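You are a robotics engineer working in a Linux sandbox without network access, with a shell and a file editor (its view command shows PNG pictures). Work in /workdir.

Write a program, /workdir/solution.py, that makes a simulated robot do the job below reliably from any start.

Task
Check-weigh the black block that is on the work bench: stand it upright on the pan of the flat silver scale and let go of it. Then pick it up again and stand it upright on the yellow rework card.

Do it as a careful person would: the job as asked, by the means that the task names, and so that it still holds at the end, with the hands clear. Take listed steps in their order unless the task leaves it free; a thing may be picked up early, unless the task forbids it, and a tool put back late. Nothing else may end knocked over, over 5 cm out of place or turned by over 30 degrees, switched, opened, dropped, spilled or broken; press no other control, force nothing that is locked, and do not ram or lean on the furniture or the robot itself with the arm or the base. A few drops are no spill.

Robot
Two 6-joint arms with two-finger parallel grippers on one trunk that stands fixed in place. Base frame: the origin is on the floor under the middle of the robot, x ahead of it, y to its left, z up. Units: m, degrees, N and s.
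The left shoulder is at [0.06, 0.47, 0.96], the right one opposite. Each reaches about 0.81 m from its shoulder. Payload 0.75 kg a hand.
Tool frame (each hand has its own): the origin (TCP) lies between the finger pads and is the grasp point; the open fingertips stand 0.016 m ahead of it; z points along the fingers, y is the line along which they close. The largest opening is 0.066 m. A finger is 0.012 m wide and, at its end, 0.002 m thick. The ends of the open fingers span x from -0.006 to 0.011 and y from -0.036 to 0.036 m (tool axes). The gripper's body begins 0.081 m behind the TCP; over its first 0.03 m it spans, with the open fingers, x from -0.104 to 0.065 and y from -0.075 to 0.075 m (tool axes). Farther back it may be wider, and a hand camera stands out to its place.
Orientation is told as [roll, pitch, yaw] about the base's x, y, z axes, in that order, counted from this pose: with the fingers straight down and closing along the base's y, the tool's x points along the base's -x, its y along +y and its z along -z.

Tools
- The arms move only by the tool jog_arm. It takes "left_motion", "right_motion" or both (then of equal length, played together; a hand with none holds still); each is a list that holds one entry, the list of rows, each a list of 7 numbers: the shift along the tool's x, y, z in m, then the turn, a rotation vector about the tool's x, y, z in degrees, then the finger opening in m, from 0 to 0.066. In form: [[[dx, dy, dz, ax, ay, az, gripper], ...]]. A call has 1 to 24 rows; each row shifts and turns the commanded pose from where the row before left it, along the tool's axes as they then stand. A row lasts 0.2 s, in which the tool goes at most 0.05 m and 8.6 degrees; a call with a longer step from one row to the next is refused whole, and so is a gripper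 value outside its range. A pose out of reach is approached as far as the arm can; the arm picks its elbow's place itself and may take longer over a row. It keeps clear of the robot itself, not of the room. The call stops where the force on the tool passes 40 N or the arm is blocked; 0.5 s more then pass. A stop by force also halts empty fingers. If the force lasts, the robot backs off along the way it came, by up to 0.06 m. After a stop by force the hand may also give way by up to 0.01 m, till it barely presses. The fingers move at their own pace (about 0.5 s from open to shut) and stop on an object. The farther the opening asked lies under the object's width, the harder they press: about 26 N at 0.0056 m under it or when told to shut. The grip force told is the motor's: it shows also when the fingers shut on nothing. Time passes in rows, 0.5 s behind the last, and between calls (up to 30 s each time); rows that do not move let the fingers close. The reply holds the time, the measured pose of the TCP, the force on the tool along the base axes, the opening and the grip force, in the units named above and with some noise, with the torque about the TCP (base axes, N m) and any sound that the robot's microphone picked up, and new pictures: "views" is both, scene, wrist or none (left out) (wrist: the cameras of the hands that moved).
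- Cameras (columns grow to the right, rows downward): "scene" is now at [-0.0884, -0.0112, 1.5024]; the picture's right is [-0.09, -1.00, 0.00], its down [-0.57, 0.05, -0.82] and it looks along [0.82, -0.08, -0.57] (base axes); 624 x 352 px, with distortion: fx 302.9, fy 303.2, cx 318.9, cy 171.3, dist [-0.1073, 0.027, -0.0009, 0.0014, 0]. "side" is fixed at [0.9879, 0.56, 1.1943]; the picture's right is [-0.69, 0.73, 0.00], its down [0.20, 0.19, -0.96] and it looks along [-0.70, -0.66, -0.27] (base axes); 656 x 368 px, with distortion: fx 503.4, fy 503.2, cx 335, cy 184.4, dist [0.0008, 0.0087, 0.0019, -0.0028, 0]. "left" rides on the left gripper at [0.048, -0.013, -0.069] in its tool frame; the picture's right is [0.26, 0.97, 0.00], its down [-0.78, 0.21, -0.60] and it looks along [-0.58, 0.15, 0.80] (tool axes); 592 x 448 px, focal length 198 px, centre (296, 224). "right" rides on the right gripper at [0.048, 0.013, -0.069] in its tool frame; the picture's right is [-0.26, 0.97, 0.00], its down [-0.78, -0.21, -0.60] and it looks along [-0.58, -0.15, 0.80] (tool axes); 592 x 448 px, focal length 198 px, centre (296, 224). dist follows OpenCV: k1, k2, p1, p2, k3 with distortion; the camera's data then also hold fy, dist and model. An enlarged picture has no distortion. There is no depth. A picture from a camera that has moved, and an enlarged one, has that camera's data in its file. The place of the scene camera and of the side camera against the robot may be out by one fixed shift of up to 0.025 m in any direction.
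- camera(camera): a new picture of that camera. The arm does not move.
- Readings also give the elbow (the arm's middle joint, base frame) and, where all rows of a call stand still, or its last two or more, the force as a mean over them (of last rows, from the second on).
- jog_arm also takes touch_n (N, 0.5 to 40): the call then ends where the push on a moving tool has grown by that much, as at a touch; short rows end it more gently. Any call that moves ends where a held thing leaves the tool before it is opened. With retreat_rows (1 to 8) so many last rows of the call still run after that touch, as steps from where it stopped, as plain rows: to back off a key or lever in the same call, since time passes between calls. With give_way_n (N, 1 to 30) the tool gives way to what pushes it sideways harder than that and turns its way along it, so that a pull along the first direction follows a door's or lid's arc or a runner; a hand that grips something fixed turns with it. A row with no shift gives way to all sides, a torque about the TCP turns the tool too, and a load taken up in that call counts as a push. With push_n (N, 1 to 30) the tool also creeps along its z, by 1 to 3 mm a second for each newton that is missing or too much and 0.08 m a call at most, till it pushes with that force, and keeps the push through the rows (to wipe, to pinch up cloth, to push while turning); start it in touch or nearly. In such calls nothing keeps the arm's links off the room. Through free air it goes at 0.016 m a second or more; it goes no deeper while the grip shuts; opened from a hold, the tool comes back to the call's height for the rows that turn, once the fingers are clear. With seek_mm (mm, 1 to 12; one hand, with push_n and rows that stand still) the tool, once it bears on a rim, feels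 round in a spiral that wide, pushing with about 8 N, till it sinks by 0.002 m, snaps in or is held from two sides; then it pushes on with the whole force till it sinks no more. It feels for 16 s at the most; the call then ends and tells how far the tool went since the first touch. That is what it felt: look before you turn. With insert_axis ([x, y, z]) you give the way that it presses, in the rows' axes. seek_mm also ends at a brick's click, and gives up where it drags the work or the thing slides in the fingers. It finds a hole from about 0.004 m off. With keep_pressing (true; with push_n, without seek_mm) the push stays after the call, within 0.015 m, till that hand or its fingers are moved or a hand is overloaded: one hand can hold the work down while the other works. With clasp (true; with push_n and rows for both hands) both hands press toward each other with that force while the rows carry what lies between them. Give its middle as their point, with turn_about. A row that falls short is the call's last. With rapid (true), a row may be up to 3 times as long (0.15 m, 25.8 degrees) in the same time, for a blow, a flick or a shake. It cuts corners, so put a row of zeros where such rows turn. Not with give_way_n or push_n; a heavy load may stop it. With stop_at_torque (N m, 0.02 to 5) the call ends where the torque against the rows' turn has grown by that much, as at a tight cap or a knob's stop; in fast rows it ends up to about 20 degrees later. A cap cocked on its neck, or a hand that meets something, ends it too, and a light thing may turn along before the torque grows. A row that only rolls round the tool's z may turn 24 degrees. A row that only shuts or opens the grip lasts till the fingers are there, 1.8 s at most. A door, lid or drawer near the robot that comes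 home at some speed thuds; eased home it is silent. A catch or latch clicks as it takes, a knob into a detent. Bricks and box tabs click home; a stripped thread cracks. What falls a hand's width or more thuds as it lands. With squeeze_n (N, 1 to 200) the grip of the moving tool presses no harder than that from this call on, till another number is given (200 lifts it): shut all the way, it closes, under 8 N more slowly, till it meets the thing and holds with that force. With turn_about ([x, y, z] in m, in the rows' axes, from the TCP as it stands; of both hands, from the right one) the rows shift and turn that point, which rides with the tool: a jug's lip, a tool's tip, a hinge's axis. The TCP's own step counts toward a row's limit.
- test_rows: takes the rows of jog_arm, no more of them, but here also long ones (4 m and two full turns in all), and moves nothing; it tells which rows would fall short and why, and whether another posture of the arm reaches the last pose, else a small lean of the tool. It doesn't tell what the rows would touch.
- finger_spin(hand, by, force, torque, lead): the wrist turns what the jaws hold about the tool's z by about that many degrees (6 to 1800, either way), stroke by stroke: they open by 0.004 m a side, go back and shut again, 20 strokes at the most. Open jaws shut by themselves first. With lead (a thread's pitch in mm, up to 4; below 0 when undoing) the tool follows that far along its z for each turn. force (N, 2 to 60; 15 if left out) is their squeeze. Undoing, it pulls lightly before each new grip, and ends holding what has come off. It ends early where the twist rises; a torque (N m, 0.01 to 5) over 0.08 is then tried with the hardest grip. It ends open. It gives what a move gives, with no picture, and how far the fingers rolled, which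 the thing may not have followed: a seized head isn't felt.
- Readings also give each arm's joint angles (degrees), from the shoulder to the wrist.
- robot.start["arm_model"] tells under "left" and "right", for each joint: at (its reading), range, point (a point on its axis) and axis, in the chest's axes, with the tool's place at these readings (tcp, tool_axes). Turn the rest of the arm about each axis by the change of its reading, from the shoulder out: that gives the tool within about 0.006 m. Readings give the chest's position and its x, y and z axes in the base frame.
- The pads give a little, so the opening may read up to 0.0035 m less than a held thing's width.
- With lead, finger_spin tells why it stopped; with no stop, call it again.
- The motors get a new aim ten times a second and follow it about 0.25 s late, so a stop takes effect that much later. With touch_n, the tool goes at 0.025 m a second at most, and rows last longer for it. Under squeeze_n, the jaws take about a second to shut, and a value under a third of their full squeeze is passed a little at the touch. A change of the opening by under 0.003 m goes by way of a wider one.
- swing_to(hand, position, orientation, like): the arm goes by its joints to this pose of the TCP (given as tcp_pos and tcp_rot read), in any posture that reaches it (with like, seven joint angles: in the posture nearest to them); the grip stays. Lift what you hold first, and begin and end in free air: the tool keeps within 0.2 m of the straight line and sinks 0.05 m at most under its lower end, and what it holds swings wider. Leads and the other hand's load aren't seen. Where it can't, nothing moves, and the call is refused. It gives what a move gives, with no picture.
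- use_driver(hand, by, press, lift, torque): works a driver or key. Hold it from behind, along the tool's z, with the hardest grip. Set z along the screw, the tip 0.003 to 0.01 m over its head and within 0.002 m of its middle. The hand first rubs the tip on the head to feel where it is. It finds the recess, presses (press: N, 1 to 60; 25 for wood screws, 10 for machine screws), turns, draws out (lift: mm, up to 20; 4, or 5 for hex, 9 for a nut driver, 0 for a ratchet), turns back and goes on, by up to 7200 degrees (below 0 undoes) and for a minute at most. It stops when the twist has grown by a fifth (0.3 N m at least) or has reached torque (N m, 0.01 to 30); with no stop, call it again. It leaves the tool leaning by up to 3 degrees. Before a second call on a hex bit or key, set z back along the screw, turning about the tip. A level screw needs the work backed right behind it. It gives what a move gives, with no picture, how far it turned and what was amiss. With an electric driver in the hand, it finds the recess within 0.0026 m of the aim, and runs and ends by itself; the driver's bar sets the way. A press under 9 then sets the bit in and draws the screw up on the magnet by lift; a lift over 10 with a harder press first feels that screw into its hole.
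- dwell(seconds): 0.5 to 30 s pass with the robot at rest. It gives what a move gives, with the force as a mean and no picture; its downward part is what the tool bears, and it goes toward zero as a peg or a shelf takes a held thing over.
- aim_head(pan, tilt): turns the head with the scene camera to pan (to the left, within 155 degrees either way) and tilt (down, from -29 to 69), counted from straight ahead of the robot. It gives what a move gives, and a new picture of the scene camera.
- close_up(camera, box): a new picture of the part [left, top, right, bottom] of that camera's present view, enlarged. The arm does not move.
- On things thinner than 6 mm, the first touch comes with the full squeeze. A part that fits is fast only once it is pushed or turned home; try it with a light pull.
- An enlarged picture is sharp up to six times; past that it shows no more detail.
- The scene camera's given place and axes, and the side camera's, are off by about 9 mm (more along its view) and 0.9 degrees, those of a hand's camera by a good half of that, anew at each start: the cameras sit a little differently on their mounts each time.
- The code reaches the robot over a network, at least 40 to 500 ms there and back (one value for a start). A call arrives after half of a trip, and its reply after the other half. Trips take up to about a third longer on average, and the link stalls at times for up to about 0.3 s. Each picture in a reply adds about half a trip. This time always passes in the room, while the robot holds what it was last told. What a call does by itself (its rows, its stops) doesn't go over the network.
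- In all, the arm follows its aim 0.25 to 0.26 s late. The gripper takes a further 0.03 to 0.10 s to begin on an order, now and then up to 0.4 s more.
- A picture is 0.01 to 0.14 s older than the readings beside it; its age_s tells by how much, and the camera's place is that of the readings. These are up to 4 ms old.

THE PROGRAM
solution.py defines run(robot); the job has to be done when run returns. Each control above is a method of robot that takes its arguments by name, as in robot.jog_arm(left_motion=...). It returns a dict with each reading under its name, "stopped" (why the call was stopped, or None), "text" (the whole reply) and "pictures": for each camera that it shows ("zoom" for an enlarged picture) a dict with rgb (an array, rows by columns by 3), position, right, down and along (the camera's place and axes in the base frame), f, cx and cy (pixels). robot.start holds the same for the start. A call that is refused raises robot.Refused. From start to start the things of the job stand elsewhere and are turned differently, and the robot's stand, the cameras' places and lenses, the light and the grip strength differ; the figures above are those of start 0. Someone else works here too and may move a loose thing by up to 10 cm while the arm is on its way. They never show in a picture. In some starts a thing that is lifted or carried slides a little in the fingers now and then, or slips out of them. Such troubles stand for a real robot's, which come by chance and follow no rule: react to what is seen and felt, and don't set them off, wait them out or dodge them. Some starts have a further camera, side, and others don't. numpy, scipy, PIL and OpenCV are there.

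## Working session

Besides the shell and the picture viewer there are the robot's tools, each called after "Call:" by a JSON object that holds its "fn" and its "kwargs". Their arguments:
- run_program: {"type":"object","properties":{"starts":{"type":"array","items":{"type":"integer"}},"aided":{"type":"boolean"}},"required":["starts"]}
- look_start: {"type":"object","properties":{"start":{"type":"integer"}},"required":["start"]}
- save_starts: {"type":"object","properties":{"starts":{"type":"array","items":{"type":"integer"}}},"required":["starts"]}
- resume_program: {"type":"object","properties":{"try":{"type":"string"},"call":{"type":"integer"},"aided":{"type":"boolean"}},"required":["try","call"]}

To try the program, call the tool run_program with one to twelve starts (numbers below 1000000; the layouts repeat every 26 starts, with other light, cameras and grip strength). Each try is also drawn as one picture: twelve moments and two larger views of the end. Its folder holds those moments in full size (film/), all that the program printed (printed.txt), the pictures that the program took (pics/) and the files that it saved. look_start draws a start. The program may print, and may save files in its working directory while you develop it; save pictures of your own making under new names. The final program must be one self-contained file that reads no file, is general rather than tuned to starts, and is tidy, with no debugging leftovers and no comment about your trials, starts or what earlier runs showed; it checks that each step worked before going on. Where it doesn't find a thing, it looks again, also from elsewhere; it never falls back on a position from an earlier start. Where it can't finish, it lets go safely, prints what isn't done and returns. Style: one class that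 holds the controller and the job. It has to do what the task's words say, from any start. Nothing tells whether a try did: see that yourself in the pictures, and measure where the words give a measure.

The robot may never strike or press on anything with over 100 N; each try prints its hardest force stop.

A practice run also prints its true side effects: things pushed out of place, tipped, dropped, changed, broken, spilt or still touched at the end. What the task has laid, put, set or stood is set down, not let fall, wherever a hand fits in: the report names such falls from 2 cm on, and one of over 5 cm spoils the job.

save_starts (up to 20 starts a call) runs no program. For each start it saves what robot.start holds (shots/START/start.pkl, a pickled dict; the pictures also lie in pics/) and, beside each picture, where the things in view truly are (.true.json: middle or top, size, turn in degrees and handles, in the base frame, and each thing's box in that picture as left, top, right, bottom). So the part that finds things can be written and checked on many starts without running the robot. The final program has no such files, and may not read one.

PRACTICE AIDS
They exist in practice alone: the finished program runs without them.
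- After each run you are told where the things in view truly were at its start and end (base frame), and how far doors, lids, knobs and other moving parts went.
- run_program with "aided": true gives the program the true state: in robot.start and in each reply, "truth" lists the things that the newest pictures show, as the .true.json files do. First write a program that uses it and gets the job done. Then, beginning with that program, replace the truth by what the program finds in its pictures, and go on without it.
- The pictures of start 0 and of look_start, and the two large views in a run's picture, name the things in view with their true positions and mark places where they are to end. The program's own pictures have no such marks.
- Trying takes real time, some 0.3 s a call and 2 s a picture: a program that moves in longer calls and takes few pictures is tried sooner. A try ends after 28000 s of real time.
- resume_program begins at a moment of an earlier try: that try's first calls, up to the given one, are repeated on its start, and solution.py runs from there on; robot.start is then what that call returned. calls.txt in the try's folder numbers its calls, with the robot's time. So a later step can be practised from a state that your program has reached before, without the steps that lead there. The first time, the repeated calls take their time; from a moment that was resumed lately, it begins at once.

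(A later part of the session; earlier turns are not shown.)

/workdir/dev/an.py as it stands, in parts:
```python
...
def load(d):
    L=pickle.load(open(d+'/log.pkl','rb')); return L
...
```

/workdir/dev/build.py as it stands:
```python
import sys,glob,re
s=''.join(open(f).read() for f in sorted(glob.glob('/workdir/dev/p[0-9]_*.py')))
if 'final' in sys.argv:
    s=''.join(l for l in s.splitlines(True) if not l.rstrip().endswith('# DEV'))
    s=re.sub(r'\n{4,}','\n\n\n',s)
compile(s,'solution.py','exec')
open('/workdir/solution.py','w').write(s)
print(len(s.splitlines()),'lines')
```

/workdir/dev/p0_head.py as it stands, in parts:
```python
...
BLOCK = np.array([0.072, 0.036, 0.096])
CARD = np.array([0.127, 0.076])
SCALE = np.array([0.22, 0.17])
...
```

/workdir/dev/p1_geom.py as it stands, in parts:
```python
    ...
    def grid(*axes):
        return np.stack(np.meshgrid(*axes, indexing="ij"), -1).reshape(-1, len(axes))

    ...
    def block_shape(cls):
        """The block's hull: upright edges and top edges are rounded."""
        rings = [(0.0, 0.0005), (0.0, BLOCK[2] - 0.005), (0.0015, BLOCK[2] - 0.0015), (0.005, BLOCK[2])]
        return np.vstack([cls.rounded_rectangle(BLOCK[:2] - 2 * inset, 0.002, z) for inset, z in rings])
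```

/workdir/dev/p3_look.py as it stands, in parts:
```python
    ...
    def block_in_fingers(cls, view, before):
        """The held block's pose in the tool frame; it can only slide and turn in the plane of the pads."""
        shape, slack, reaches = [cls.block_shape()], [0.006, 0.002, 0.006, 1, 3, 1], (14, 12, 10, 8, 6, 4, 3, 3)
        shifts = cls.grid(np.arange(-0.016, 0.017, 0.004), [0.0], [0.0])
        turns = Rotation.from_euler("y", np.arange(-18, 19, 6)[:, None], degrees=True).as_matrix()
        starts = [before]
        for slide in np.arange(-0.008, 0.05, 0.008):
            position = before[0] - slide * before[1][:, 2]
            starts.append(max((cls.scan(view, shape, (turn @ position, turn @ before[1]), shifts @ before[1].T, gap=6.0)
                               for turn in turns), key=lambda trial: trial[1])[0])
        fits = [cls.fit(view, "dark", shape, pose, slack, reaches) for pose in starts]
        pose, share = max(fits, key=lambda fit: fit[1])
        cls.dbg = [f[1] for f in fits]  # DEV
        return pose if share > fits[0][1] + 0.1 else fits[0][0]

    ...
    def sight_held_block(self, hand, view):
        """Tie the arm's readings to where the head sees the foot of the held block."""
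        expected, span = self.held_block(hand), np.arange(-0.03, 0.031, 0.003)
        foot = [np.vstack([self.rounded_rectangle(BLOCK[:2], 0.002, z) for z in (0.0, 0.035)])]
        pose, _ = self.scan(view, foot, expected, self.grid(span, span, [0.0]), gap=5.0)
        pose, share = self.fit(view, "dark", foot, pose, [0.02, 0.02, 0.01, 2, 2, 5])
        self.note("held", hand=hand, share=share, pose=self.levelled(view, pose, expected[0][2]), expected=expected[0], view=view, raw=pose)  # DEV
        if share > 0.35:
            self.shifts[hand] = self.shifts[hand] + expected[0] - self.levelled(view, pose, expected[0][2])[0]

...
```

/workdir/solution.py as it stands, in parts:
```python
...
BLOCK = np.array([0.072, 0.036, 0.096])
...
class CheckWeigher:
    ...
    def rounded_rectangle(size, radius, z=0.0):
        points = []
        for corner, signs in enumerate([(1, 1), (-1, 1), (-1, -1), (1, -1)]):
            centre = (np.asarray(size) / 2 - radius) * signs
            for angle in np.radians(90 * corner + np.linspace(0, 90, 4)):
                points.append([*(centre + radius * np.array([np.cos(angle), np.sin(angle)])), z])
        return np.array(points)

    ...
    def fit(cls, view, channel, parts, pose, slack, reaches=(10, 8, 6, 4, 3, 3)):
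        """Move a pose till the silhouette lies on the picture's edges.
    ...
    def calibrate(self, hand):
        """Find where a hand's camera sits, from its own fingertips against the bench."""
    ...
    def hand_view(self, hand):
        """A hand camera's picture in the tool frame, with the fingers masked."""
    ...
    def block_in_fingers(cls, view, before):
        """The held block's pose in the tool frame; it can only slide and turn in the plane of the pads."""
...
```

View /workdir/dev/s.png

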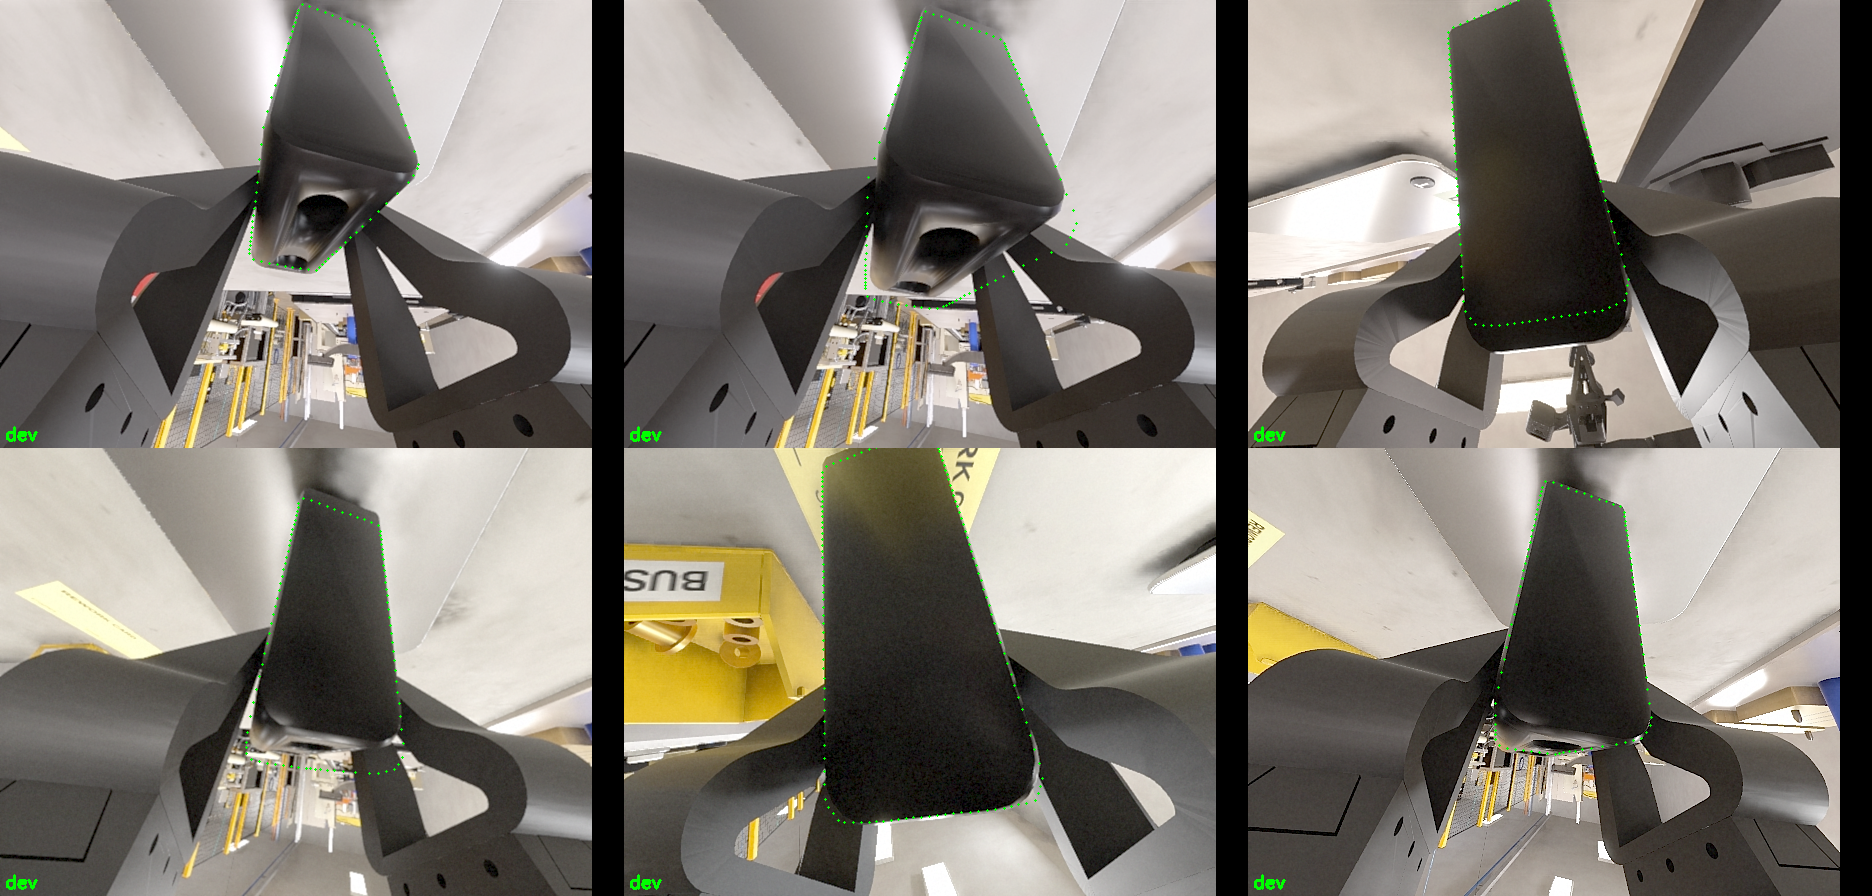

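```bash
cd /workdir && python3 - <<'E'
def sub(f,a,b):
    s=open(f).read(); assert s.count(a)==1,(f,a,s.count(a)); open(f,'w').write(s.replace(a,b))
L='dev/p3_look.py'
sub(L,"shifts = cls.grid(np.arange(-0.016, 0.017, 0.004), [0.0], [0.0])","shifts = cls.grid(np.arange(-0.016, 0.017, 0.002), [-0.001, 0.001], np.arange(-0.003, 0.004, 0.002))")
sub(L,"np.arange(-18, 19, 6)[:, None]","np.arange(-16, 17, 4)[:, None]")
sub(L,"[0.006, 0.002, 0.006, 1, 3, 1], (14, 12, 10, 8, 6, 4, 3, 3)","[0.006, 0.002, 0.006, 1, 3, 1], (10, 8, 6, 4, 3, 3)")
sub(L,"share > fits[0][1] + 0.1","share > fits[0][1] + 0.04")
E
python3 dev/build.py; rm -f dev/o_*; python3 dev/ti.py runs/006_start0 runs/007_start{3,4,5,6,7,8} | cut -c1-200
```

```text
890 lines
006_start0 36 False [0.81, 0.71, 0.81, 0.8, 0.8, 0.8, 0.5, 0.45, 0.39] was [ 1.6  0.  57.1] now [ 0.2 -0.6 60.3] [-0.8 -2.2  0.3] true slide~1 0.73s
006_start0 90 False [0.79, 0.65, 0.79, 0.82, 0.82, 0.5, 0.63, 0.61, 0.23] was [ 1.4  0.  60.2] now [ 2.3 -0.5 60.3] [0.2 0.5 0.1] true slide~-6 0.30s
006_start0 97 False [0.8, 0.66, 0.8, 0.81, 0.83, 0.5, 0.63, 0.61, 0.24] was [ 1.4  0.  60.2] now [ 2.3 -0.4 60.3] [0.1 0.5 0.1] true slide~-7 0.30s
007_start3 36 False [0.77, 0.81, 0.81, 0.78, 0.78, 0.7, 0.7, 0.66, 0.64] was [-1.1  0.  60. ] now [-1.5 -0.7 63. ] [-0.5 -1.6 -0.2] true slide~1 0.55s
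007_start3 41 False [0.77, 0.81, 0.81, 0.77, 0.77, 0.69, 0.7, 0.67, 0.61] was [-1.1  0.  60. ] now [-1.3 -0.7 57.2] [-0.4 -2.  -0.1] true slide~-0 0.75s
007_start4 39 True [0.76, 0.79, 0.75, 0.83, 0.83, 0.83, 0.45, 0.47, 0.47] was [ 0.3  0.  61.4] now [-1.2 -1.  65. ] [-0.  -2.1 -0. ] true slide~-2 0.69s
007_start4 47 False [0.78, 0.79, 0.78, 0.8, 0.8, 0.8, 0.46, 0.45, 0.45] was [ 0.3  0.  61.4] now [-1.3 -1.  60.3] [-0.2 -1.6 -0.2] true slide~-3 0.55s
007_start4 118 False [0.76, 0.79, 0.76, 0.82, 0.82, 0.82, 0.5, 0.44, 0.43] was [-1.4  0.  59. ] now [-0.1 -0.7 63.9] [ 0.4 -1.8  0.3] true slide~2 0.65s
007_start4 173 False [0.81, 0.67, 0.79, 0.79, 0.79, 0.49, 0.48, 0.44, 0.3] was [-2.3  0.  56.3] now [-0.9  0.6 57.3] [-0.4  0.1  0.3] true slide~2 0.50s
007_start5 38 True [0.72, 0.81, 0.7, 0.83, 0.83, 0.72, 0.7, 0.7, 0.55] was [ 4.3  0.  60. ] now [ 2.9  0.8 64.7] [-0.5 -2.1  0.3] true slide~-3 0.75s
007_start5 120 True [0.58, 0.6, 0.56, 0.57, 0.33, 0.72, 0.45, 0.53, 0.21] was [ 2.1  0.  58.8] now [ 3.9 -0.1 81.9] [-0.2 -3.4 -0.2] true slide~26 0.58s
007_start5 127 True [0.31, 0.58, 0.38, 0.34, 0.65, 0.24, 0.25, 0.25, 0.24] was [ 2.1  0.  58.8] now [ 6.  -0.1 70.5] [ 0.3 -4.1 -0.3] true slide~15 0.50s
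007_start6 47 True [0.67, 0.69, 0.72, 0.72, 0.77, 0.69, 0.58, 0.42, 0.42] was [-2.3  0.  59.2] now [-2.5 -0.4 73.9] [ 0.2 -2.4 -0. ] true slide~10 0.47s
007_start6 53 True [0.67, 0.69, 0.66, 0.72, 0.79, 0.61, 0.61, 0.41, 0.42] was [-2.3  0.  59.2] now [-2.6 -0.4 73.9] [ 0.2 -2.4  0. ] true slide~9 0.26s
007_start6 110 False [0.84, 0.8, 0.84, 0.8, 0.8, 0.48, 0.44, 0.38, 0.4] was [ 2.9  0.  60.4] now [ 3.1  0.2 59.9] [-0.3 -0.  -0.1] true slide~-2 0.28s
007_start6 116 False [0.82, 0.81, 0.83, 0.8, 0.81, 0.48, 0.45, 0.4, 0.39] was [ 2.9  0.  60.4] now [ 2.9  0.  60.1] [-0.5  0.2 -0.1] true slide~-3 0.31s
007_start6 183 True [0.91, 0.73, 0.92, 0.8, 0.76, 0.72, 0.72, 0.65, 0.57] was [ 3.4  0.  59.7] now [ 4.   0.1 59.7] [ 0.  -3.8  0.1] true slide~1 0.32s
007_start7 36 True [0.66, 0.68, 0.66, 0.74, 0.62, 0.55, 0.6, 0.45, 0.36] was [ 3.3  0.  59.3] now [ 2.8 -1.  65.2] [-0.9 -2.1  0.3] true slide~1 0.38s
007_start8 38 False [0.75, 0.65, 0.73, 0.74, 0.64, 0.64, 0.45, 0.42, 0.39] was [ 0.9  0.  58.2] now [ 0.6  0.8 58.5] [ 0.4 -1.4  0.2] true slide~-4 0.49s
```

```bash
cd /workdir && cat > dev/tm.py <<'E'
import sys,time,numpy as np,cv2,itertools
sys.path.insert(0,'/workdir'); sys.path.insert(0,'/workdir/dev')
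from an import *
from solution import *
C=CheckWeigher
class Fake:
    def __init__(s,start): s.start=start
    def camera(s,camera): return s.reply
data=[]
for d in sys.argv[1:]:
    L=load(d); f=Fake(L[0][2]); c=C(f); held=None
    for i,(n,a,r) in enumerate(L):
        if not n.startswith('note'): c.readings.update(r)
        if n=='camera': f.reply=r; cam=a['camera']
        if n=='note:calibrate': c.calibrate(cam)
        if n=='note:gripped': held=a['held']
        if n in('note:released','note:trouble'): held=None
        if n=='camera' and held is not None:
            v=c.hand_view(cam); data.append((v,C.block_in_fingers(v,held)))
def shape(rv,rt,h):
    rings=[(0,0.0005)]+[(rt*(1-np.cos(a)),h-rt+rt*np.sin(a)) for a in np.radians([0,22,45,68,90])]
    return np.vstack([C.rounded_rectangle(BLOCK[:2]-2*i,max(rv-i,0.0005),z) for i,z in rings])
for rv,rt,h in itertools.product([0.001,0.003,0.005,0.007],[0.004,0.006,0.008],[0.096]):
    S=[shape(rv,rt,h)]; sh=[];zs=[];ro=[]
    for v,p in data:
        r=[C.fit(v,'dark',S,(p[0]+dz*p[1][:,2],p[1]),[0.006,0.002,0.006,1,3,1],(14,12,10,8,6,4,3,3)) for dz in(-0.004,0,0.004)]
        q,s=max(r,key=lambda t:t[1]); sh.append(s); zs.append(-q[0]@q[1])
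    print(rv,rt,h,'%.3f'%np.mean(sh),np.median(zs,0)*1000)
E
python3 dev/tm.py runs/006_start0 runs/007_start{3,4,5,6,7,8}
```

```text
0.001 0.004 0.096 0.767 [ 0.  -0.5 65.3]
0.001 0.006 0.096 0.769 [ 0.  -0.5 65.3]
0.001 0.008 0.096 0.775 [ 0.1 -0.5 65.6]
0.003 0.004 0.096 0.815 [ 1.4 -0.4 60.4]
0.003 0.006 0.096 0.817 [ 1.4 -0.4 60.2]
0.003 0.008 0.096 0.803 [ 1.4 -0.4 60.2]
0.005 0.004 0.096 0.853 [ 2.6 -0.5 60.1]
0.005 0.006 0.096 0.846 [ 2.6 -0.5 59.8]
0.005 0.008 0.096 0.858 [ 2.7 -0.4 59.6]
0.007 0.004 0.096 0.800 [ 4.  -0.4 60.2]
0.007 0.006 0.096 0.797 [ 4.2 -0.5 60.1]
0.007 0.008 0.096 0.796 [ 4.2 -0.4 59.6]
```

```bash
cd /workdir && python3 - <<'E'
def sub(f,a,b):
    s=open(f).read(); assert s.count(a)==1,(f,a,s.count(a)); open(f,'w').write(s.replace(a,b))
sub('dev/p1_geom.py','''        rings = [(0.0, 0.0005), (0.0, BLOCK[2] - 0.005), (0.0015, BLOCK[2] - 0.0015), (0.005, BLOCK[2])]
        return np.vstack([cls.rounded_rectangle(BLOCK[:2] - 2 * inset, 0.002, z) for inset, z in rings])''',
'''        rings = [(0.0, 0.0005)] + [(BLOCK_ROUNDING * (1 - np.cos(angle)), BLOCK[2] - BLOCK_ROUNDING * (1 - np.sin(angle)))
                                   for angle in np.radians([0, 40, 80])]
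        return np.vstack([cls.rounded_rectangle(BLOCK[:2] - 2 * inset, BLOCK_ROUNDING - inset, z) for inset, z in rings])''')
sub('dev/p0_head.py','CARD = np','BLOCK_ROUNDING = 0.005\nCARD = np')
sub('dev/p3_look.py','rounded_rectangle(BLOCK[:2], 0.002, z)','rounded_rectangle(BLOCK[:2], BLOCK_ROUNDING, z)')
E
python3 dev/build.py; python3 dev/ti.py runs/007_start{5,6,7} | cut -c1-200; rm -f dev/o_*
```

```text
892 lines
007_start5 38 False [0.97, 0.97, 0.97, 0.97, 0.71, 0.72, 0.71, 0.71, 0.66] was [ 4.3  0.  60. ] now [ 5.2  0.7 59.9] [-0.5 -2.1  0.3] true slide~-3 0.52s
007_start5 120 True [0.59, 0.54, 0.58, 0.56, 0.41, 0.68, 0.32, 0.58, 0.27] was [ 2.1  0.  58.8] now [ 5.7  0.2 81.6] [-0.1 -3.4 -0.2] true slide~26 0.64s
007_start5 127 True [0.34, 0.57, 0.57, 0.36, 0.65, 0.25, 0.32, 0.3, 0.29] was [ 2.1  0.  58.8] now [ 7.7  0.2 70.3] [ 0.3 -4.1 -0.3] true slide~15 0.28s
007_start6 47 True [0.68, 0.7, 0.71, 0.77, 0.72, 0.65, 0.47, 0.43, 0.47] was [-2.3  0.  59.2] now [-0.6 -0.5 67.8] [ 0.1 -2.1  0.1] true slide~10 0.27s
007_start6 53 True [0.67, 0.7, 0.71, 0.77, 0.71, 0.63, 0.47, 0.42, 0.46] was [-2.3  0.  59.2] now [-0.7 -0.5 67.9] [ 0.1 -2.2  0.1] true slide~9 0.27s
007_start6 110 False [0.9, 0.9, 0.9, 0.88, 0.54, 0.39, 0.45, 0.41, 0.41] was [ 2.9  0.  60.4] now [ 4.2 -0.6 59.4] [ 0.6 -1.1 -0.1] true slide~-2 0.28s
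007_start6 116 False [0.92, 0.91, 0.9, 0.62, 0.5, 0.48, 0.39, 0.4, 0.41] was [ 2.9  0.  60.4] now [ 3.2 -1.5 59.8] [-0.2 -0.1  0.1] true slide~-3 0.28s
007_start6 183 True [0.97, 0.77, 0.97, 0.78, 0.73, 0.73, 0.72, 0.68, 0.6] was [ 3.4  0.  59.7] now [ 6.3 -0.1 60.6] [ 0.  -3.9  0.1] true slide~1 0.31s
007_start7 36 False [0.69, 0.71, 0.67, 0.67, 0.69, 0.53, 0.6, 0.46, 0.37] was [ 3.3  0.  59.3] now [ 4.9 -0.8 59.2] [-1.  -1.9  0. ] true slide~1 0.27s
```

Call:
{"fn": "run_program", "kwargs": {"starts": [2,5,7,8], "aided": true}}

```text
start 2: the program ran to its end; ended at 179 s after 167 calls; force stops 0; side effects: none; picture: runs/008_start2/film.png
truly, at the start (base frame, m): black block middle [0.323, 0.152, 0.898], turned -158.0 degrees; parts scale pan top [0.548, 0.31, 0.868], turned -90.0 degrees; rework card middle [0.483, 0.013, 0.85], turned 162.0 degrees; parts scale tare button middle [0.444, 0.255, 0.869], slid to -0.0 (shut 0.0, open 0.002); parts scale middle [0.53, 0.31, 0.859], turned -90.0 degrees
truly, at the end (base frame, m): black block middle [0.485, 0.01, 0.898], turned 157.0 degrees; parts scale pan top [0.548, 0.31, 0.868], turned -90.0 degrees; rework card middle [0.483, 0.013, 0.85], turned 163.0 degrees; parts scale tare button middle [0.444, 0.255, 0.869], slid to -0.0 (shut 0.0, open 0.002); parts scale middle [0.53, 0.31, 0.859], turned -90.0 degrees; oil cup middle [0.61, -0.62, 0.885], turned -90.0 degrees; stop button middle [0.725, -0.47, 0.943], slid to -0.0 (shut 0.0, open 0.004); line start button middle [0.725, -0.375, 0.943], slid to -0.0 (shut 0.0, open 0.004); reset button middle [0.725, -0.565, 0.943], slid to -0.0 (shut 0.0, open 0.004); plug gauge middle [0.626, 0.665, 0.856], turned -78.0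 degrees; pivot bush middle [0.648, -0.222, 0.863], turned -70.0 degrees; pivot bush middle [0.677, -0.253, 0.864], turned -76.0 degrees; emergency stop button middle [0.725, -0.662, 0.965], slid to 0.0 (shut 0.0, open 0.007)
truly, parts that move: parts scale tare button slides from 0 (shut) to 2 (open) mm: -0 at the start, -0 to -0 on the way, -0 at the end; line start button slides from 0 (shut) to 4 (open) mm: -0 at the start, -0 to -0 on the way, -0 at the end; stop button slides from 0 (shut) to 4 (open) mm: -0 at the start, -0 to -0 on the way, -0 at the end; reset button slides from 0 (shut) to 4 (open) mm: -0 at the start, -0 to -0 on the way, -0 at the end; emergency stop button slides from 0 (shut) to 7 (open) mm: 0 at the start, 0 to 0 on the way, 0 at the end
the block has slid in the left hand

start 5: the program ran to its end; ended at 427 s after 287 calls; force stops 0; side effects: none; picture: runs/008_start5/film.png
truly, at the start (base frame, m): black block middle [0.31, 0.006, 0.898], turned -157.0 degrees; parts scale pan top [0.537, 0.23, 0.868], turned -90.0 degrees; rework card middle [0.464, -0.069, 0.85], turned -21.0 degrees; parts scale tare button middle [0.433, 0.175, 0.869], slid to -0.0 (shut 0.0, open 0.002); parts scale middle [0.519, 0.23, 0.859], turned -90.0 degrees; pivot bush middle [0.602, -0.192, 0.863], turned -90.0 degrees; pivot bush middle [0.598, -0.222, 0.863], turned -70.0 degrees; pivot bush middle [0.628, -0.208, 0.863], turned -50.0 degrees; pivot bush middle [0.627, -0.253, 0.864], turned -76.0 degrees; parts bin middle [0.66, -0.22, 0.885], turned -90.0 degrees; pivot bush middle [0.672, -0.185, 0.864], turned -131.0 degrees; pivot bush middle [0.674, -0.24, 0.864], turned 34.0 degrees; line start button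 middle [0.675, -0.375, 0.943], slid to -0.0 (shut 0.0, open 0.004)
truly, at the end (base frame, m): black block middle [0.33, 0.116, 0.898], turned -94.0 degrees; parts scale pan top [0.537, 0.23, 0.868], turned -90.0 degrees; rework card middle [0.464, -0.069, 0.85], turned -21.0 degrees; oil cup middle [0.56, -0.62, 0.885], turned -90.0 degrees; stop button middle [0.675, -0.47, 0.943], slid to -0.0 (shut 0.0, open 0.004); line start button middle [0.675, -0.375, 0.943], slid to -0.0 (shut 0.0, open 0.004); parts scale middle [0.519, 0.23, 0.859], turned -90.0 degrees; parts scale tare button middle [0.433, 0.175, 0.869], slid to -0.0 (shut 0.0, open 0.002); reset button middle [0.675, -0.565, 0.943], slid to -0.0 (shut 0.0, open 0.004); plug gauge middle [0.615, 0.585, 0.856], turned -78.0 degrees; emergency stop button middle [0.675, -0.662, 0.965], slid to 0.0 (shut 0.0, open 0.007); pivot bush middle [0.627, -0.253, 0.864], turned -76.0 degrees; pivot bush middle [0.628, -0.208, 0.863], turned -50.0 degrees; near belt button middle [0.765, -0.47, 0.943], slid to -0.0 (shut 0.0, open 0.004); far belt button middle [0.765, -0.375, 0.943], slid to -0.0 (shut 0.0, open 0.004); pivot bush middle [0.674, -0.24, 0.864], turned 34.0 degrees
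truly, parts that move: parts scale tare button slides from 0 (shut) to 2 (open) mm: -0 at the start, -0 to -0 on the way, -0 at the end; line start button slides from 0 (shut) to 4 (open) mm: -0 at the start, -0 to -0 on the way, -0 at the end; reset button slides from 0 (shut) to 4 (open) mm: -0 at the start, -0 to -0 on the way, -0 at the end; emergency stop button slides from 0 (shut) to 7 (open) mm: 0 at the start, 0 to 0 on the way, 0 at the end; near belt button slides from 0 (shut) to 4 (open) mm: -0 at the start, -0 to -0 on the way, -0 at the end; far belt button slides from 0 (shut) to 4 (open) mm: -0 at the start, -0 to -0 on the way, -0 at the end; stop button slides from 0 (shut) to 4 (open) mm: -0 at the start, -0 to -0 on the way, -0 at the end
the block isn't where the left hand expects it
the block isn't where the left hand expects it
the block isn't where the left hand expects it
the block isn't where the left hand expects it
the block isn't where the left hand expects it
the block isn't where the left hand expects it
the block isn't where the left hand expects it
the block isn't where the left hand expects it
the block isn't where the left hand expects it
the block isn't where the left hand expects it
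the block has slid in the left hand
Not done: too many tries have failed

start 7: the program ran to its end; ended at 285 s after 253 calls; force stops 0; side effects: none; picture: runs/008_start7/film.png
truly, at the start (base frame, m): black block middle [0.436, 0.174, 0.898], turned 89.0 degrees; parts scale pan top [0.595, 0.23, 0.868], turned -90.0 degrees; rework card middle [0.543, -0.068, 0.85], turned -80.0 degrees; parts scale tare button middle [0.491, 0.175, 0.869], slid to -0.0 (shut 0.0, open 0.002); parts scale middle [0.577, 0.23, 0.859], turned -90.0 degrees; pivot bush middle [0.652, -0.192, 0.863], turned -90.0 degrees; pivot bush middle [0.648, -0.222, 0.863], turned -70.0 degrees
truly, at the end (base frame, m): black block middle [0.552, -0.092, 0.898], turned 80.0 degrees; parts scale pan top [0.595, 0.23, 0.868], turned -90.0 degrees; rework card middle [0.543, -0.068, 0.85], turned -80.0 degrees; oil cup middle [0.61, -0.62, 0.885], turned -90.0 degrees; parts scale tare button middle [0.491, 0.175, 0.869], slid to -0.0 (shut 0.0, open 0.002); stop button middle [0.725, -0.47, 0.943], slid to -0.0 (shut 0.0, open 0.004); parts scale middle [0.577, 0.23, 0.859], turned -90.0 degrees; line start button middle [0.725, -0.375, 0.943], slid to -0.0 (shut 0.0, open 0.004); reset button middle [0.725, -0.565, 0.943], slid to -0.0 (shut 0.0, open 0.004); plug gauge middle [0.673, 0.585, 0.856], turned -78.0 degrees; pivot bush middle [0.648, -0.222, 0.863], turned -70.0 degrees; emergency stop button middle [0.725, -0.662, 0.965], slid to 0.0 (shut 0.0, open 0.007); pivot bush middle [0.677, -0.253, 0.864], turned -76.0 degrees
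truly, parts that move: parts scale tare button slides from 0 (shut) to 2 (open) mm: -0 at the start, -0 to -0 on the way, -0 at the end; stop button slides from 0 (shut) to 4 (open) mm: -0 at the start, -0 to -0 on the way, -0 at the end; line start button slides from 0 (shut) to 4 (open) mm: -0 at the start, -0 to -0 on the way, -0 at the end; emergency stop button slides from 0 (shut) to 7 (open) mm: 0 at the start, 0 to 0 on the way, 0 at the end; reset button slides from 0 (shut) to 4 (open) mm: -0 at the start, -0 to -0 on the way, -0 at the end; far belt button slides from 0 (shut) to 4 (open) mm: -0 at the start, -0 to -0 on the way, -0 at the end
the block has slid in the right hand
the block isn't where the right hand expects it

start 8: the program ran to its end; ended at 366 s after 277 calls; force stops 9, the hardest at 40 N; side effects: none; picture: runs/008_start8/film.png
truly, at the start (base frame, m): black block middle [0.312, -0.071, 0.898], turned 39.0 degrees; parts scale pan top [0.498, 0.082, 0.868], turned -90.0 degrees; rework card middle [0.591, -0.095, 0.85], turned 65.0 degrees; parts scale tare button middle [0.394, 0.027, 0.869], slid to -0.0 (shut 0.0, open 0.002); parts scale middle [0.48, 0.082, 0.859], turned -90.0 degrees; pivot bush middle [0.602, -0.242, 0.863], turned -90.0 degrees; pivot bush middle [0.598, -0.272, 0.863], turned -70.0 degrees; pivot bush middle [0.628, -0.258, 0.863], turned -50.0 degrees; pivot bush middle [0.627, -0.303, 0.864], turned -76.0 degrees; parts bin middle [0.66, -0.27, 0.885], turned -90.0 degrees; pivot bush middle [0.672, -0.235, 0.864], turned -131.0 degrees; pivot bush middle [0.674, -0.29, 0.864], turned 34.0 degrees; line start button middle [0.675, -0.425, 0.943], slid to -0.0 (shut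 0.0, open 0.004); plug gauge middle [0.576, 0.437, 0.856], turned -78.0 degrees
truly, at the end (base frame, m): black block middle [0.593, -0.091, 0.898], turned 58.0 degrees; parts scale pan top [0.498, 0.082, 0.868], turned -90.0 degrees; rework card middle [0.591, -0.095, 0.85], turned 65.0 degrees; plug gauge middle [0.576, 0.437, 0.856], turned -78.0 degrees; line start button middle [0.675, -0.425, 0.943], slid to -0.0 (shut 0.0, open 0.004); stop button middle [0.675, -0.52, 0.943], slid to -0.0 (shut 0.0, open 0.004); oil cup middle [0.56, -0.67, 0.885], turned -90.0 degrees; pivot bush middle [0.598, -0.272, 0.863], turned -70.0 degrees; pivot bush middle [0.627, -0.303, 0.864], turned -76.0 degrees; reset button middle [0.675, -0.615, 0.943], slid to -0.0 (shut 0.0, open 0.004); pivot bush middle [0.602, -0.242, 0.863], turned -90.0 degrees; pivot bush middle [0.628, -0.258, 0.863], turned -50.0 degrees; parts bin middle [0.66, -0.27, 0.885], turned -90.0 degrees; pivot bush middle [0.674, -0.29, 0.864], turned 34.0 degrees; emergency stop button middle [0.675, -0.712, 0.965], slid to 0.0 (shut 0.0, open 0.007); far belt button middle [0.765, -0.425, 0.943], slid to -0.0 (shut 0.0, open 0.004)
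truly, parts that move: parts scale tare button slides from 0 (shut) to 2 (open) mm: -0 at the start, -0 to -0 on the way, -0 at the end; line start button slides from 0 (shut) to 4 (open) mm: -0 at the start, -0 to -0 on the way, -0 at the end; stop button slides from 0 (shut) to 4 (open) mm: -0 at the start, -0 to -0 on the way, -0 at the end; reset button slides from 0 (shut) to 4 (open) mm: -0 at the start, -0 to -0 on the way, -0 at the end; emergency stop button slides from 0 (shut) to 7 (open) mm: 0 at the start, 0 to 0 on the way, 0 at the end; far belt button slides from 0 (shut) to 4 (open) mm: -0 at the start, -0 to -0 on the way, -0 at the end; near belt button slides from 0 (shut) to 4 (open) mm: -0 at the start, -0 to -0 on the way, -0 at the end; line direction switch turns from -40 (shut) to 40 (open) degrees: -40 at the start, -40 to -40 on the way, -40 at the end
the right arm was stopped (stopped in row 2 (right hand): the force on the tool passed its limit at 40 N (the readings are from after the stop); the commanded pose is now the measured one)
the right arm was stopped (stopped in row 2 (right hand): the force on the tool passed its limit at 40 N (the readings are from after the stop); the commanded pose is now the measured one)
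the right arm was stopped (stopped in row 4 (right hand): the force on the tool passed its limit at 40 N (the readings are from after the stop); the commanded pose is now the measured one)
the right arm was stopped (stopped in row 3 (right hand): the force on the tool passed its limit at 40 N (the readings are from after the stop); the commanded pose is now the measured one)
the right arm was stopped (stopped in row 3 (right hand): the force on the tool passed its limit at 40 N (the readings are from after the stop); the commanded pose is now the measured one)
the right arm was stopped (stopped in row 2 (right hand): the force on the tool passed its limit at 40 N (the readings are from after the stop); the commanded pose is now the measured one)
the right arm was stopped (stopped in row 3 (right hand): the force on the tool passed its limit at 40 N (the readings are from after the stop); the commanded pose is now the measured one)
the right arm was stopped (stopped in row 4 (right hand): the force on the tool passed its limit at 40 N (the readings are from after the stop); the commanded pose is now the measured one)
the right arm was stopped (stopped in row 4 (right hand): the force on the tool passed its limit at 40 N (the readings are from after the stop); the commanded pose is now the measured one)
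the block has slid in the right hand
```

```bash
cd /workdir && python3 dev/an.py 1 runs/008_start2 | grep -v 'locate\|by_hand' | cut -c1-210 | sed 's/\[0\.[0-9]*\(, [01]\.[0-9]*\)\{8\}\]//' | head -60; python3 dev/an.py 1 runs/008_start5 | grep 'by_hand' | cut -c1-150 | sed -n '5,16p'
```

```text
== runs/008_start2
11 plan {'name': 'pan', 'cost': 0.127, 'reach': 0.57} ['left', 30, 21.66, -20, None] B [0.323, 0.152, 0.898] -158.0 t0
12 calibrate left 0.62 [-5.6  1.1  2.1]
21 gripped left [25.2 -0.  35.6] B [0.323, 0.153, 0.898] -158.0 t0
22 stays scale sh 0.71 [0. 0. 0.] False
24 in_hand   tcp in block [ 3.3 -0.6 43.3] rot [-0.3  1.1 -0.5] tool [0.322, 0.152, 0.91] B [0.32, 0.155, 0.915] -158.0 t3 foot 15
26 in_hand   tcp in block [ 3.5 -0.6 43.3] rot [-0.1  0.7 -0. ] tool [0.324, 0.148, 0.932] B [0.323, 0.152, 0.937] -158.0 t0 foot 39
28 in_hand   tcp in block [ 3.5 -0.6 43.3] rot [-0.1  0.6  0. ] tool [0.358, 0.156, 0.936] B [0.357, 0.16, 0.939] -163.0 t1 foot 41
30 in_hand   tcp in block [ 3.6 -0.6 43.3] rot [-0.1  0.6  0.1] tool [0.394, 0.167, 0.937] B [0.393, 0.171, 0.941] -168.0 t1 foot 42
32 in_hand   tcp in block [ 3.6 -0.6 43.3] rot [-0.1  0.5  0.1] tool [0.431, 0.173, 0.937] B [0.429, 0.177, 0.94] -173.0 t1 foot 41
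34 in_hand   tcp in block [ 3.6 -0.6 43.4] rot [-0.2  0.5  0.1] tool [0.466, 0.181, 0.932] B [0.464, 0.185, 0.935] -179.0 t1 foot 36
36 in_hand   tcp in block [ 3.6 -0.7 43.4] rot [-0.1  0.5  0.4] tool [0.492, 0.202, 0.932] B [0.49, 0.207, 0.935] 177.0 t1 foot 36
38 in_hand   tcp in block [ 3.8 -0.4 43.4] rot [ 0.2  0.  -0.1] tool [0.511, 0.233, 0.922] B [0.509, 0.238, 0.926] 172.0 t1 foot 27
40 in_hand   tcp in block [ 3.9 -0.4 43.4] rot [ 0.2  0.  -0.1] tool [0.509, 0.234, 0.925] B [0.507, 0.238, 0.928] 171.0 t1 foot 29
42 in_hand   tcp in block [ 3.7 -0.6 43.5] rot [-0.2  0.6  0.3] tool [0.525, 0.267, 0.931] B [0.523, 0.271, 0.934] 167.0 t1 foot 35
44 in_hand   tcp in block [ 3.7 -0.7 43.5] rot [-0.3  0.6  0.4] tool [0.541, 0.299, 0.933] B [0.539, 0.302, 0.936] 162.0 t2 foot 38
46 in_hand   tcp in block [ 3.7 -0.7 43.5] rot [-0.3  0.6  0.4] tool [0.546, 0.298, 0.939] B [0.544, 0.301, 0.942] 161.0 t2 foot 43
48 in_hand   tcp in block [ 3.7 -0.6 43.5] rot [-0.3  0.6  0.4] tool [0.549, 0.298, 0.933] B [0.546, 0.302, 0.936] 162.0 t2 foot 37
50 in_hand   tcp in block [ 3.7 -0.6 43.5] rot [-0.2  0.6  0.3] tool [0.547, 0.299, 0.929] B [0.545, 0.302, 0.932] 162.0 t1 foot 33
51 stays scale sh 0.63 [0. 0. 0.] False
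51 held sh 0.64 corr [-7.4 -4.9  0. ] rawdz -3 B [0.544, 0.303, 0.931] 162.0 t1
52 lower dz 10.8 lag -7.8 0 [0.0, -2.3, 3.0]
53 lower dz 5.4 lag -8.2 0 [0.2, -1.4, 4.3]
54 lower dz 1.4 lag -7.2 0 [-9.5, 2.2, 3.2]
55 lower dz 1.2 lag -2.4 0 [-3.3, 0.9, 7.5]
56 lower dz 1.0 lag 2.4 0 [-0.4, -0.5, 12.4]
57 lower dz 0.9 lag 7.3 1 [0.1, -0.5, 15.0]
58 lower dz 0.5 lag 11.9 2 [-1.6, -0.9, 17.6]
60 released {'goal': 'pan'}  B [0.554, 0.304, 0.916] 161.0 t0
69 plan {'name': 'card', 'cost': 0.198, 'reach': 0.57} ['left', 35, 338.75, -25, None] B [0.554, 0.304, 0.916] 161.0 t0
78 gripped left [27.8 -0.  34.7] B [0.555, 0.304, 0.916] 161.0 t0
79 stays scale sh 0.53 [3.4 3.3 0. ] True
81 in_hand   tcp in block [ 1.6 -0.4 44.4] rot [-0.2  0.7 -0. ] tool [0.553, 0.302, 0.915] B [0.553, 0.305, 0.917] 161.0 t2 foot 18
83 in_hand   tcp in block [ 1.5 -0.4 44.4] rot [-0.2  0.7 -0.1] tool [0.554, 0.3, 0.925] B [0.554, 0.303, 0.927] 161.0 t1 foot 28
85 in_hand   tcp in block [ 1.5 -0.4 44.4] rot [-0.2  0.7 -0. ] tool [0.556, 0.301, 0.933] B [0.556, 0.304, 0.936] 161.0 t0 foot 38
87 in_hand   tcp in block [ 1.5 -0.5 44.4] rot [-0.2  0.7  0.1] tool [0.548, 0.267, 0.94] B [0.548, 0.271, 0.942] 161.0 t1 foot 44
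89 in_hand CHG  tcp in block [-7.6 -3.6 85.6] rot [ 0.4  2.7 -0.3] tool [0.539, 0.229, 0.951] B [0.545, 0.231, 0.916] 156.0 t0 foot 18
91 in_hand   tcp in block [-7.7 -3.6 86.1] rot [ 0.4 -0.3 -0.6] tool [0.531, 0.231, 0.957] B [0.537, 0.233, 0.922] 156.0 t1 foot 24
93 in_hand   tcp in block [-8.1 -3.8 86. ] rot [ 0.3 -0.1 -0.7] tool [0.527, 0.233, 0.975] B [0.534, 0.235, 0.94] 156.0 t2 foot 41
95 in_hand   tcp in block [-7.6 -3.5 86.1] rot [ 0.4 -0.2 -0.5] tool [0.515, 0.2, 0.986] B [0.523, 0.201, 0.952] 155.0 t2 foot 52
97 in_hand   tcp in block [-7.7 -3.5 86. ] rot [ 0.4 -0.2 -0.5] tool [0.508, 0.161, 0.978] B [0.516, 0.163, 0.943] 155.0 t2 foot 44
97 trouble {'text': 'the block has slid in the left hand'}  B [0.516, 0.163, 0.943] 155.0 t2
99 in_hand   tcp in block [-7.8 -3.6 86. ] rot [ 0.3 -0.1 -0.6] tool [0.51, 0.159, 0.956] B [0.518, 0.161, 0.921] 154.0 t2 foot 22
100 lower dz 14.3 lag -9.3 0 [1.7, -1.2, 3.2]
101 lower dz 9.5 lag -9.1 0 [0.8, -0.7, 3.7]
102 lower dz 5.6 lag -8.0 0 [1.7, -2.3, 3.5]
103 lower dz 0.3 lag -8.3 0 [1.6, -2.6, 3.8]
104 lower dz -3.3 lag -6.9 0 [0.9, -0.5, 5.2]
105 lower dz -4.3 lag -2.9 0 [0.7, -1.7, 6.2]
106 lower dz -4.2 lag 2.2 0 [0.4, -1.1, 10.4]
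107 lower dz -4.6 lag 6.8 1 [0.0, 0.3, 13.5]
108 lower dz -4.7 lag 11.7 2 [0.1, -0.4, 15.7]
119 plan {'name': 'card', 'cost': 0.2, 'reach': 0.57} ['left', 35, 334.45, -25, None] B [0.522, 0.161, 0.898] 156.0 t0
128 gripped left [26.2 -0.  34.3] B [0.523, 0.162, 0.898] 157.0 t0
129 stays scale sh 0.45 [-1.9  0.5  0. ] True
131 in_hand   tcp in block [ 1.2 -0.1 43.3] rot [ 0.3  0.6 -0.5] tool [0.52, 0.159, 0.903] B [0.522, 0.163, 0.907] 157.0 t3 foot 7
133 in_hand   tcp in block [ 1.1 -0.3 43.3] rot [-0.1  0.9  0.1] tool [0.523, 0.155, 0.933] B [0.524, 0.159, 0.936] 156.0 t0 foot 38
135 in_hand   tcp in block [ 1.1 -0.3 43.3] rot [-0.1  1.   0.2] tool [0.513, 0.124, 0.942] B [0.515, 0.129, 0.945] 157.0 t3 foot 45
137 in_hand   tcp in block [ 1.2 -0.2 43.3] rot [ 0.2  0.7 -0.2] tool [0.511, 0.123, 0.912] B [0.513, 0.127, 0.915] 157.0 t0 foot 17
139 in_hand CHG  tcp in block [ 1.2 -0.5 50.7] rot [-0.  -1.1 -0.3] tool [0.503, 0.083, 0.913] B [0.504, 0.088, 0.91] 157.0 t3 foot 10
23 by_hand sh 0.84 grip in tool [-0.8  0.6 -3.6] jump [ 0.1 -0.1 -0.4] [-0.1  0.1  0.1] B [0.31, 0.006, 0.898] -157.0 t0
75 by_hand sh 0.91 grip in tool [ -3.9  11.  151. ] jump [  4.1  11.5 -10.1] [0.9 1.3 3.5] B [0.328, 0.12, 0.898] -95.0 t0
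77 by_hand sh 0.91 grip in tool [-2.7 -2.8 89.1] jump [ 2.6 -3.6  3.2] [ 0.2 -0.4 -0.1] B [0.328, 0.12, 0.898] -95.0 t0
79 by_hand sh 0.90 grip in tool [-0.9 -2.1 42.2] jump [ 0.8 -2.   1.7] [ 0.3 -0.4 -0.1] B [0.328, 0.12, 0.898] -95.0 t0
81 by_hand sh 0.36 grip in tool [11.5  0.5 -4.5] jump [-12.3  -0.1  -1. ] [ 0.1 -0.1 -0.2] B [0.328, 0.12, 0.898] -95.0 t0
92 by_hand sh 0.91 grip in tool [ -1.3  10.4 151.4] jump [  4.3  11.8 -10.6] [1.1 1.2 3.6] B [0.328, 0.12, 0.898] -95.0 t0
94 by_hand sh 0.91 grip in tool [-4.8 -2.8 87.2] jump [ 2.1 -3.3  3.7] [ 0.1 -0.3 -0.2] B [0.328, 0.12, 0.898] -95.0 t0
96 by_hand sh 0.89 grip in tool [-1.8 -2.1 42.9] jump [ 0.4 -2.   2.5] [ 0.2 -0.3 -0.1] B [0.328, 0.12, 0.898] -95.0 t0
98 by_hand sh 0.48 grip in tool [ 5.8 -1.1 -3.3] jump [-5.9 -1.4  0.3] [-0.1 -0.1 -0.2] B [0.328, 0.12, 0.898] -95.0 t0
109 by_hand sh 0.91 grip in tool [ -2.3  10.6 152.5] jump [  4.1  11.6 -10.2] [0.9 1.3 3.2] B [0.328, 0.12, 0.898] -95.0 t0
111 by_hand sh 0.90 grip in tool [-2.8 -3.3 86.2] jump [ 2.3 -3.6  3. ] [ 0.3 -0.4 -0. ] B [0.328, 0.12, 0.898] -95.0 t0
113 by_hand sh 0.90 grip in tool [-2.4 -1.4 43.4] jump [ 1.  -1.5  2.3] [ 0.3 -0.4 -0.1] B [0.328, 0.12, 0.898] -95.0 t0
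```

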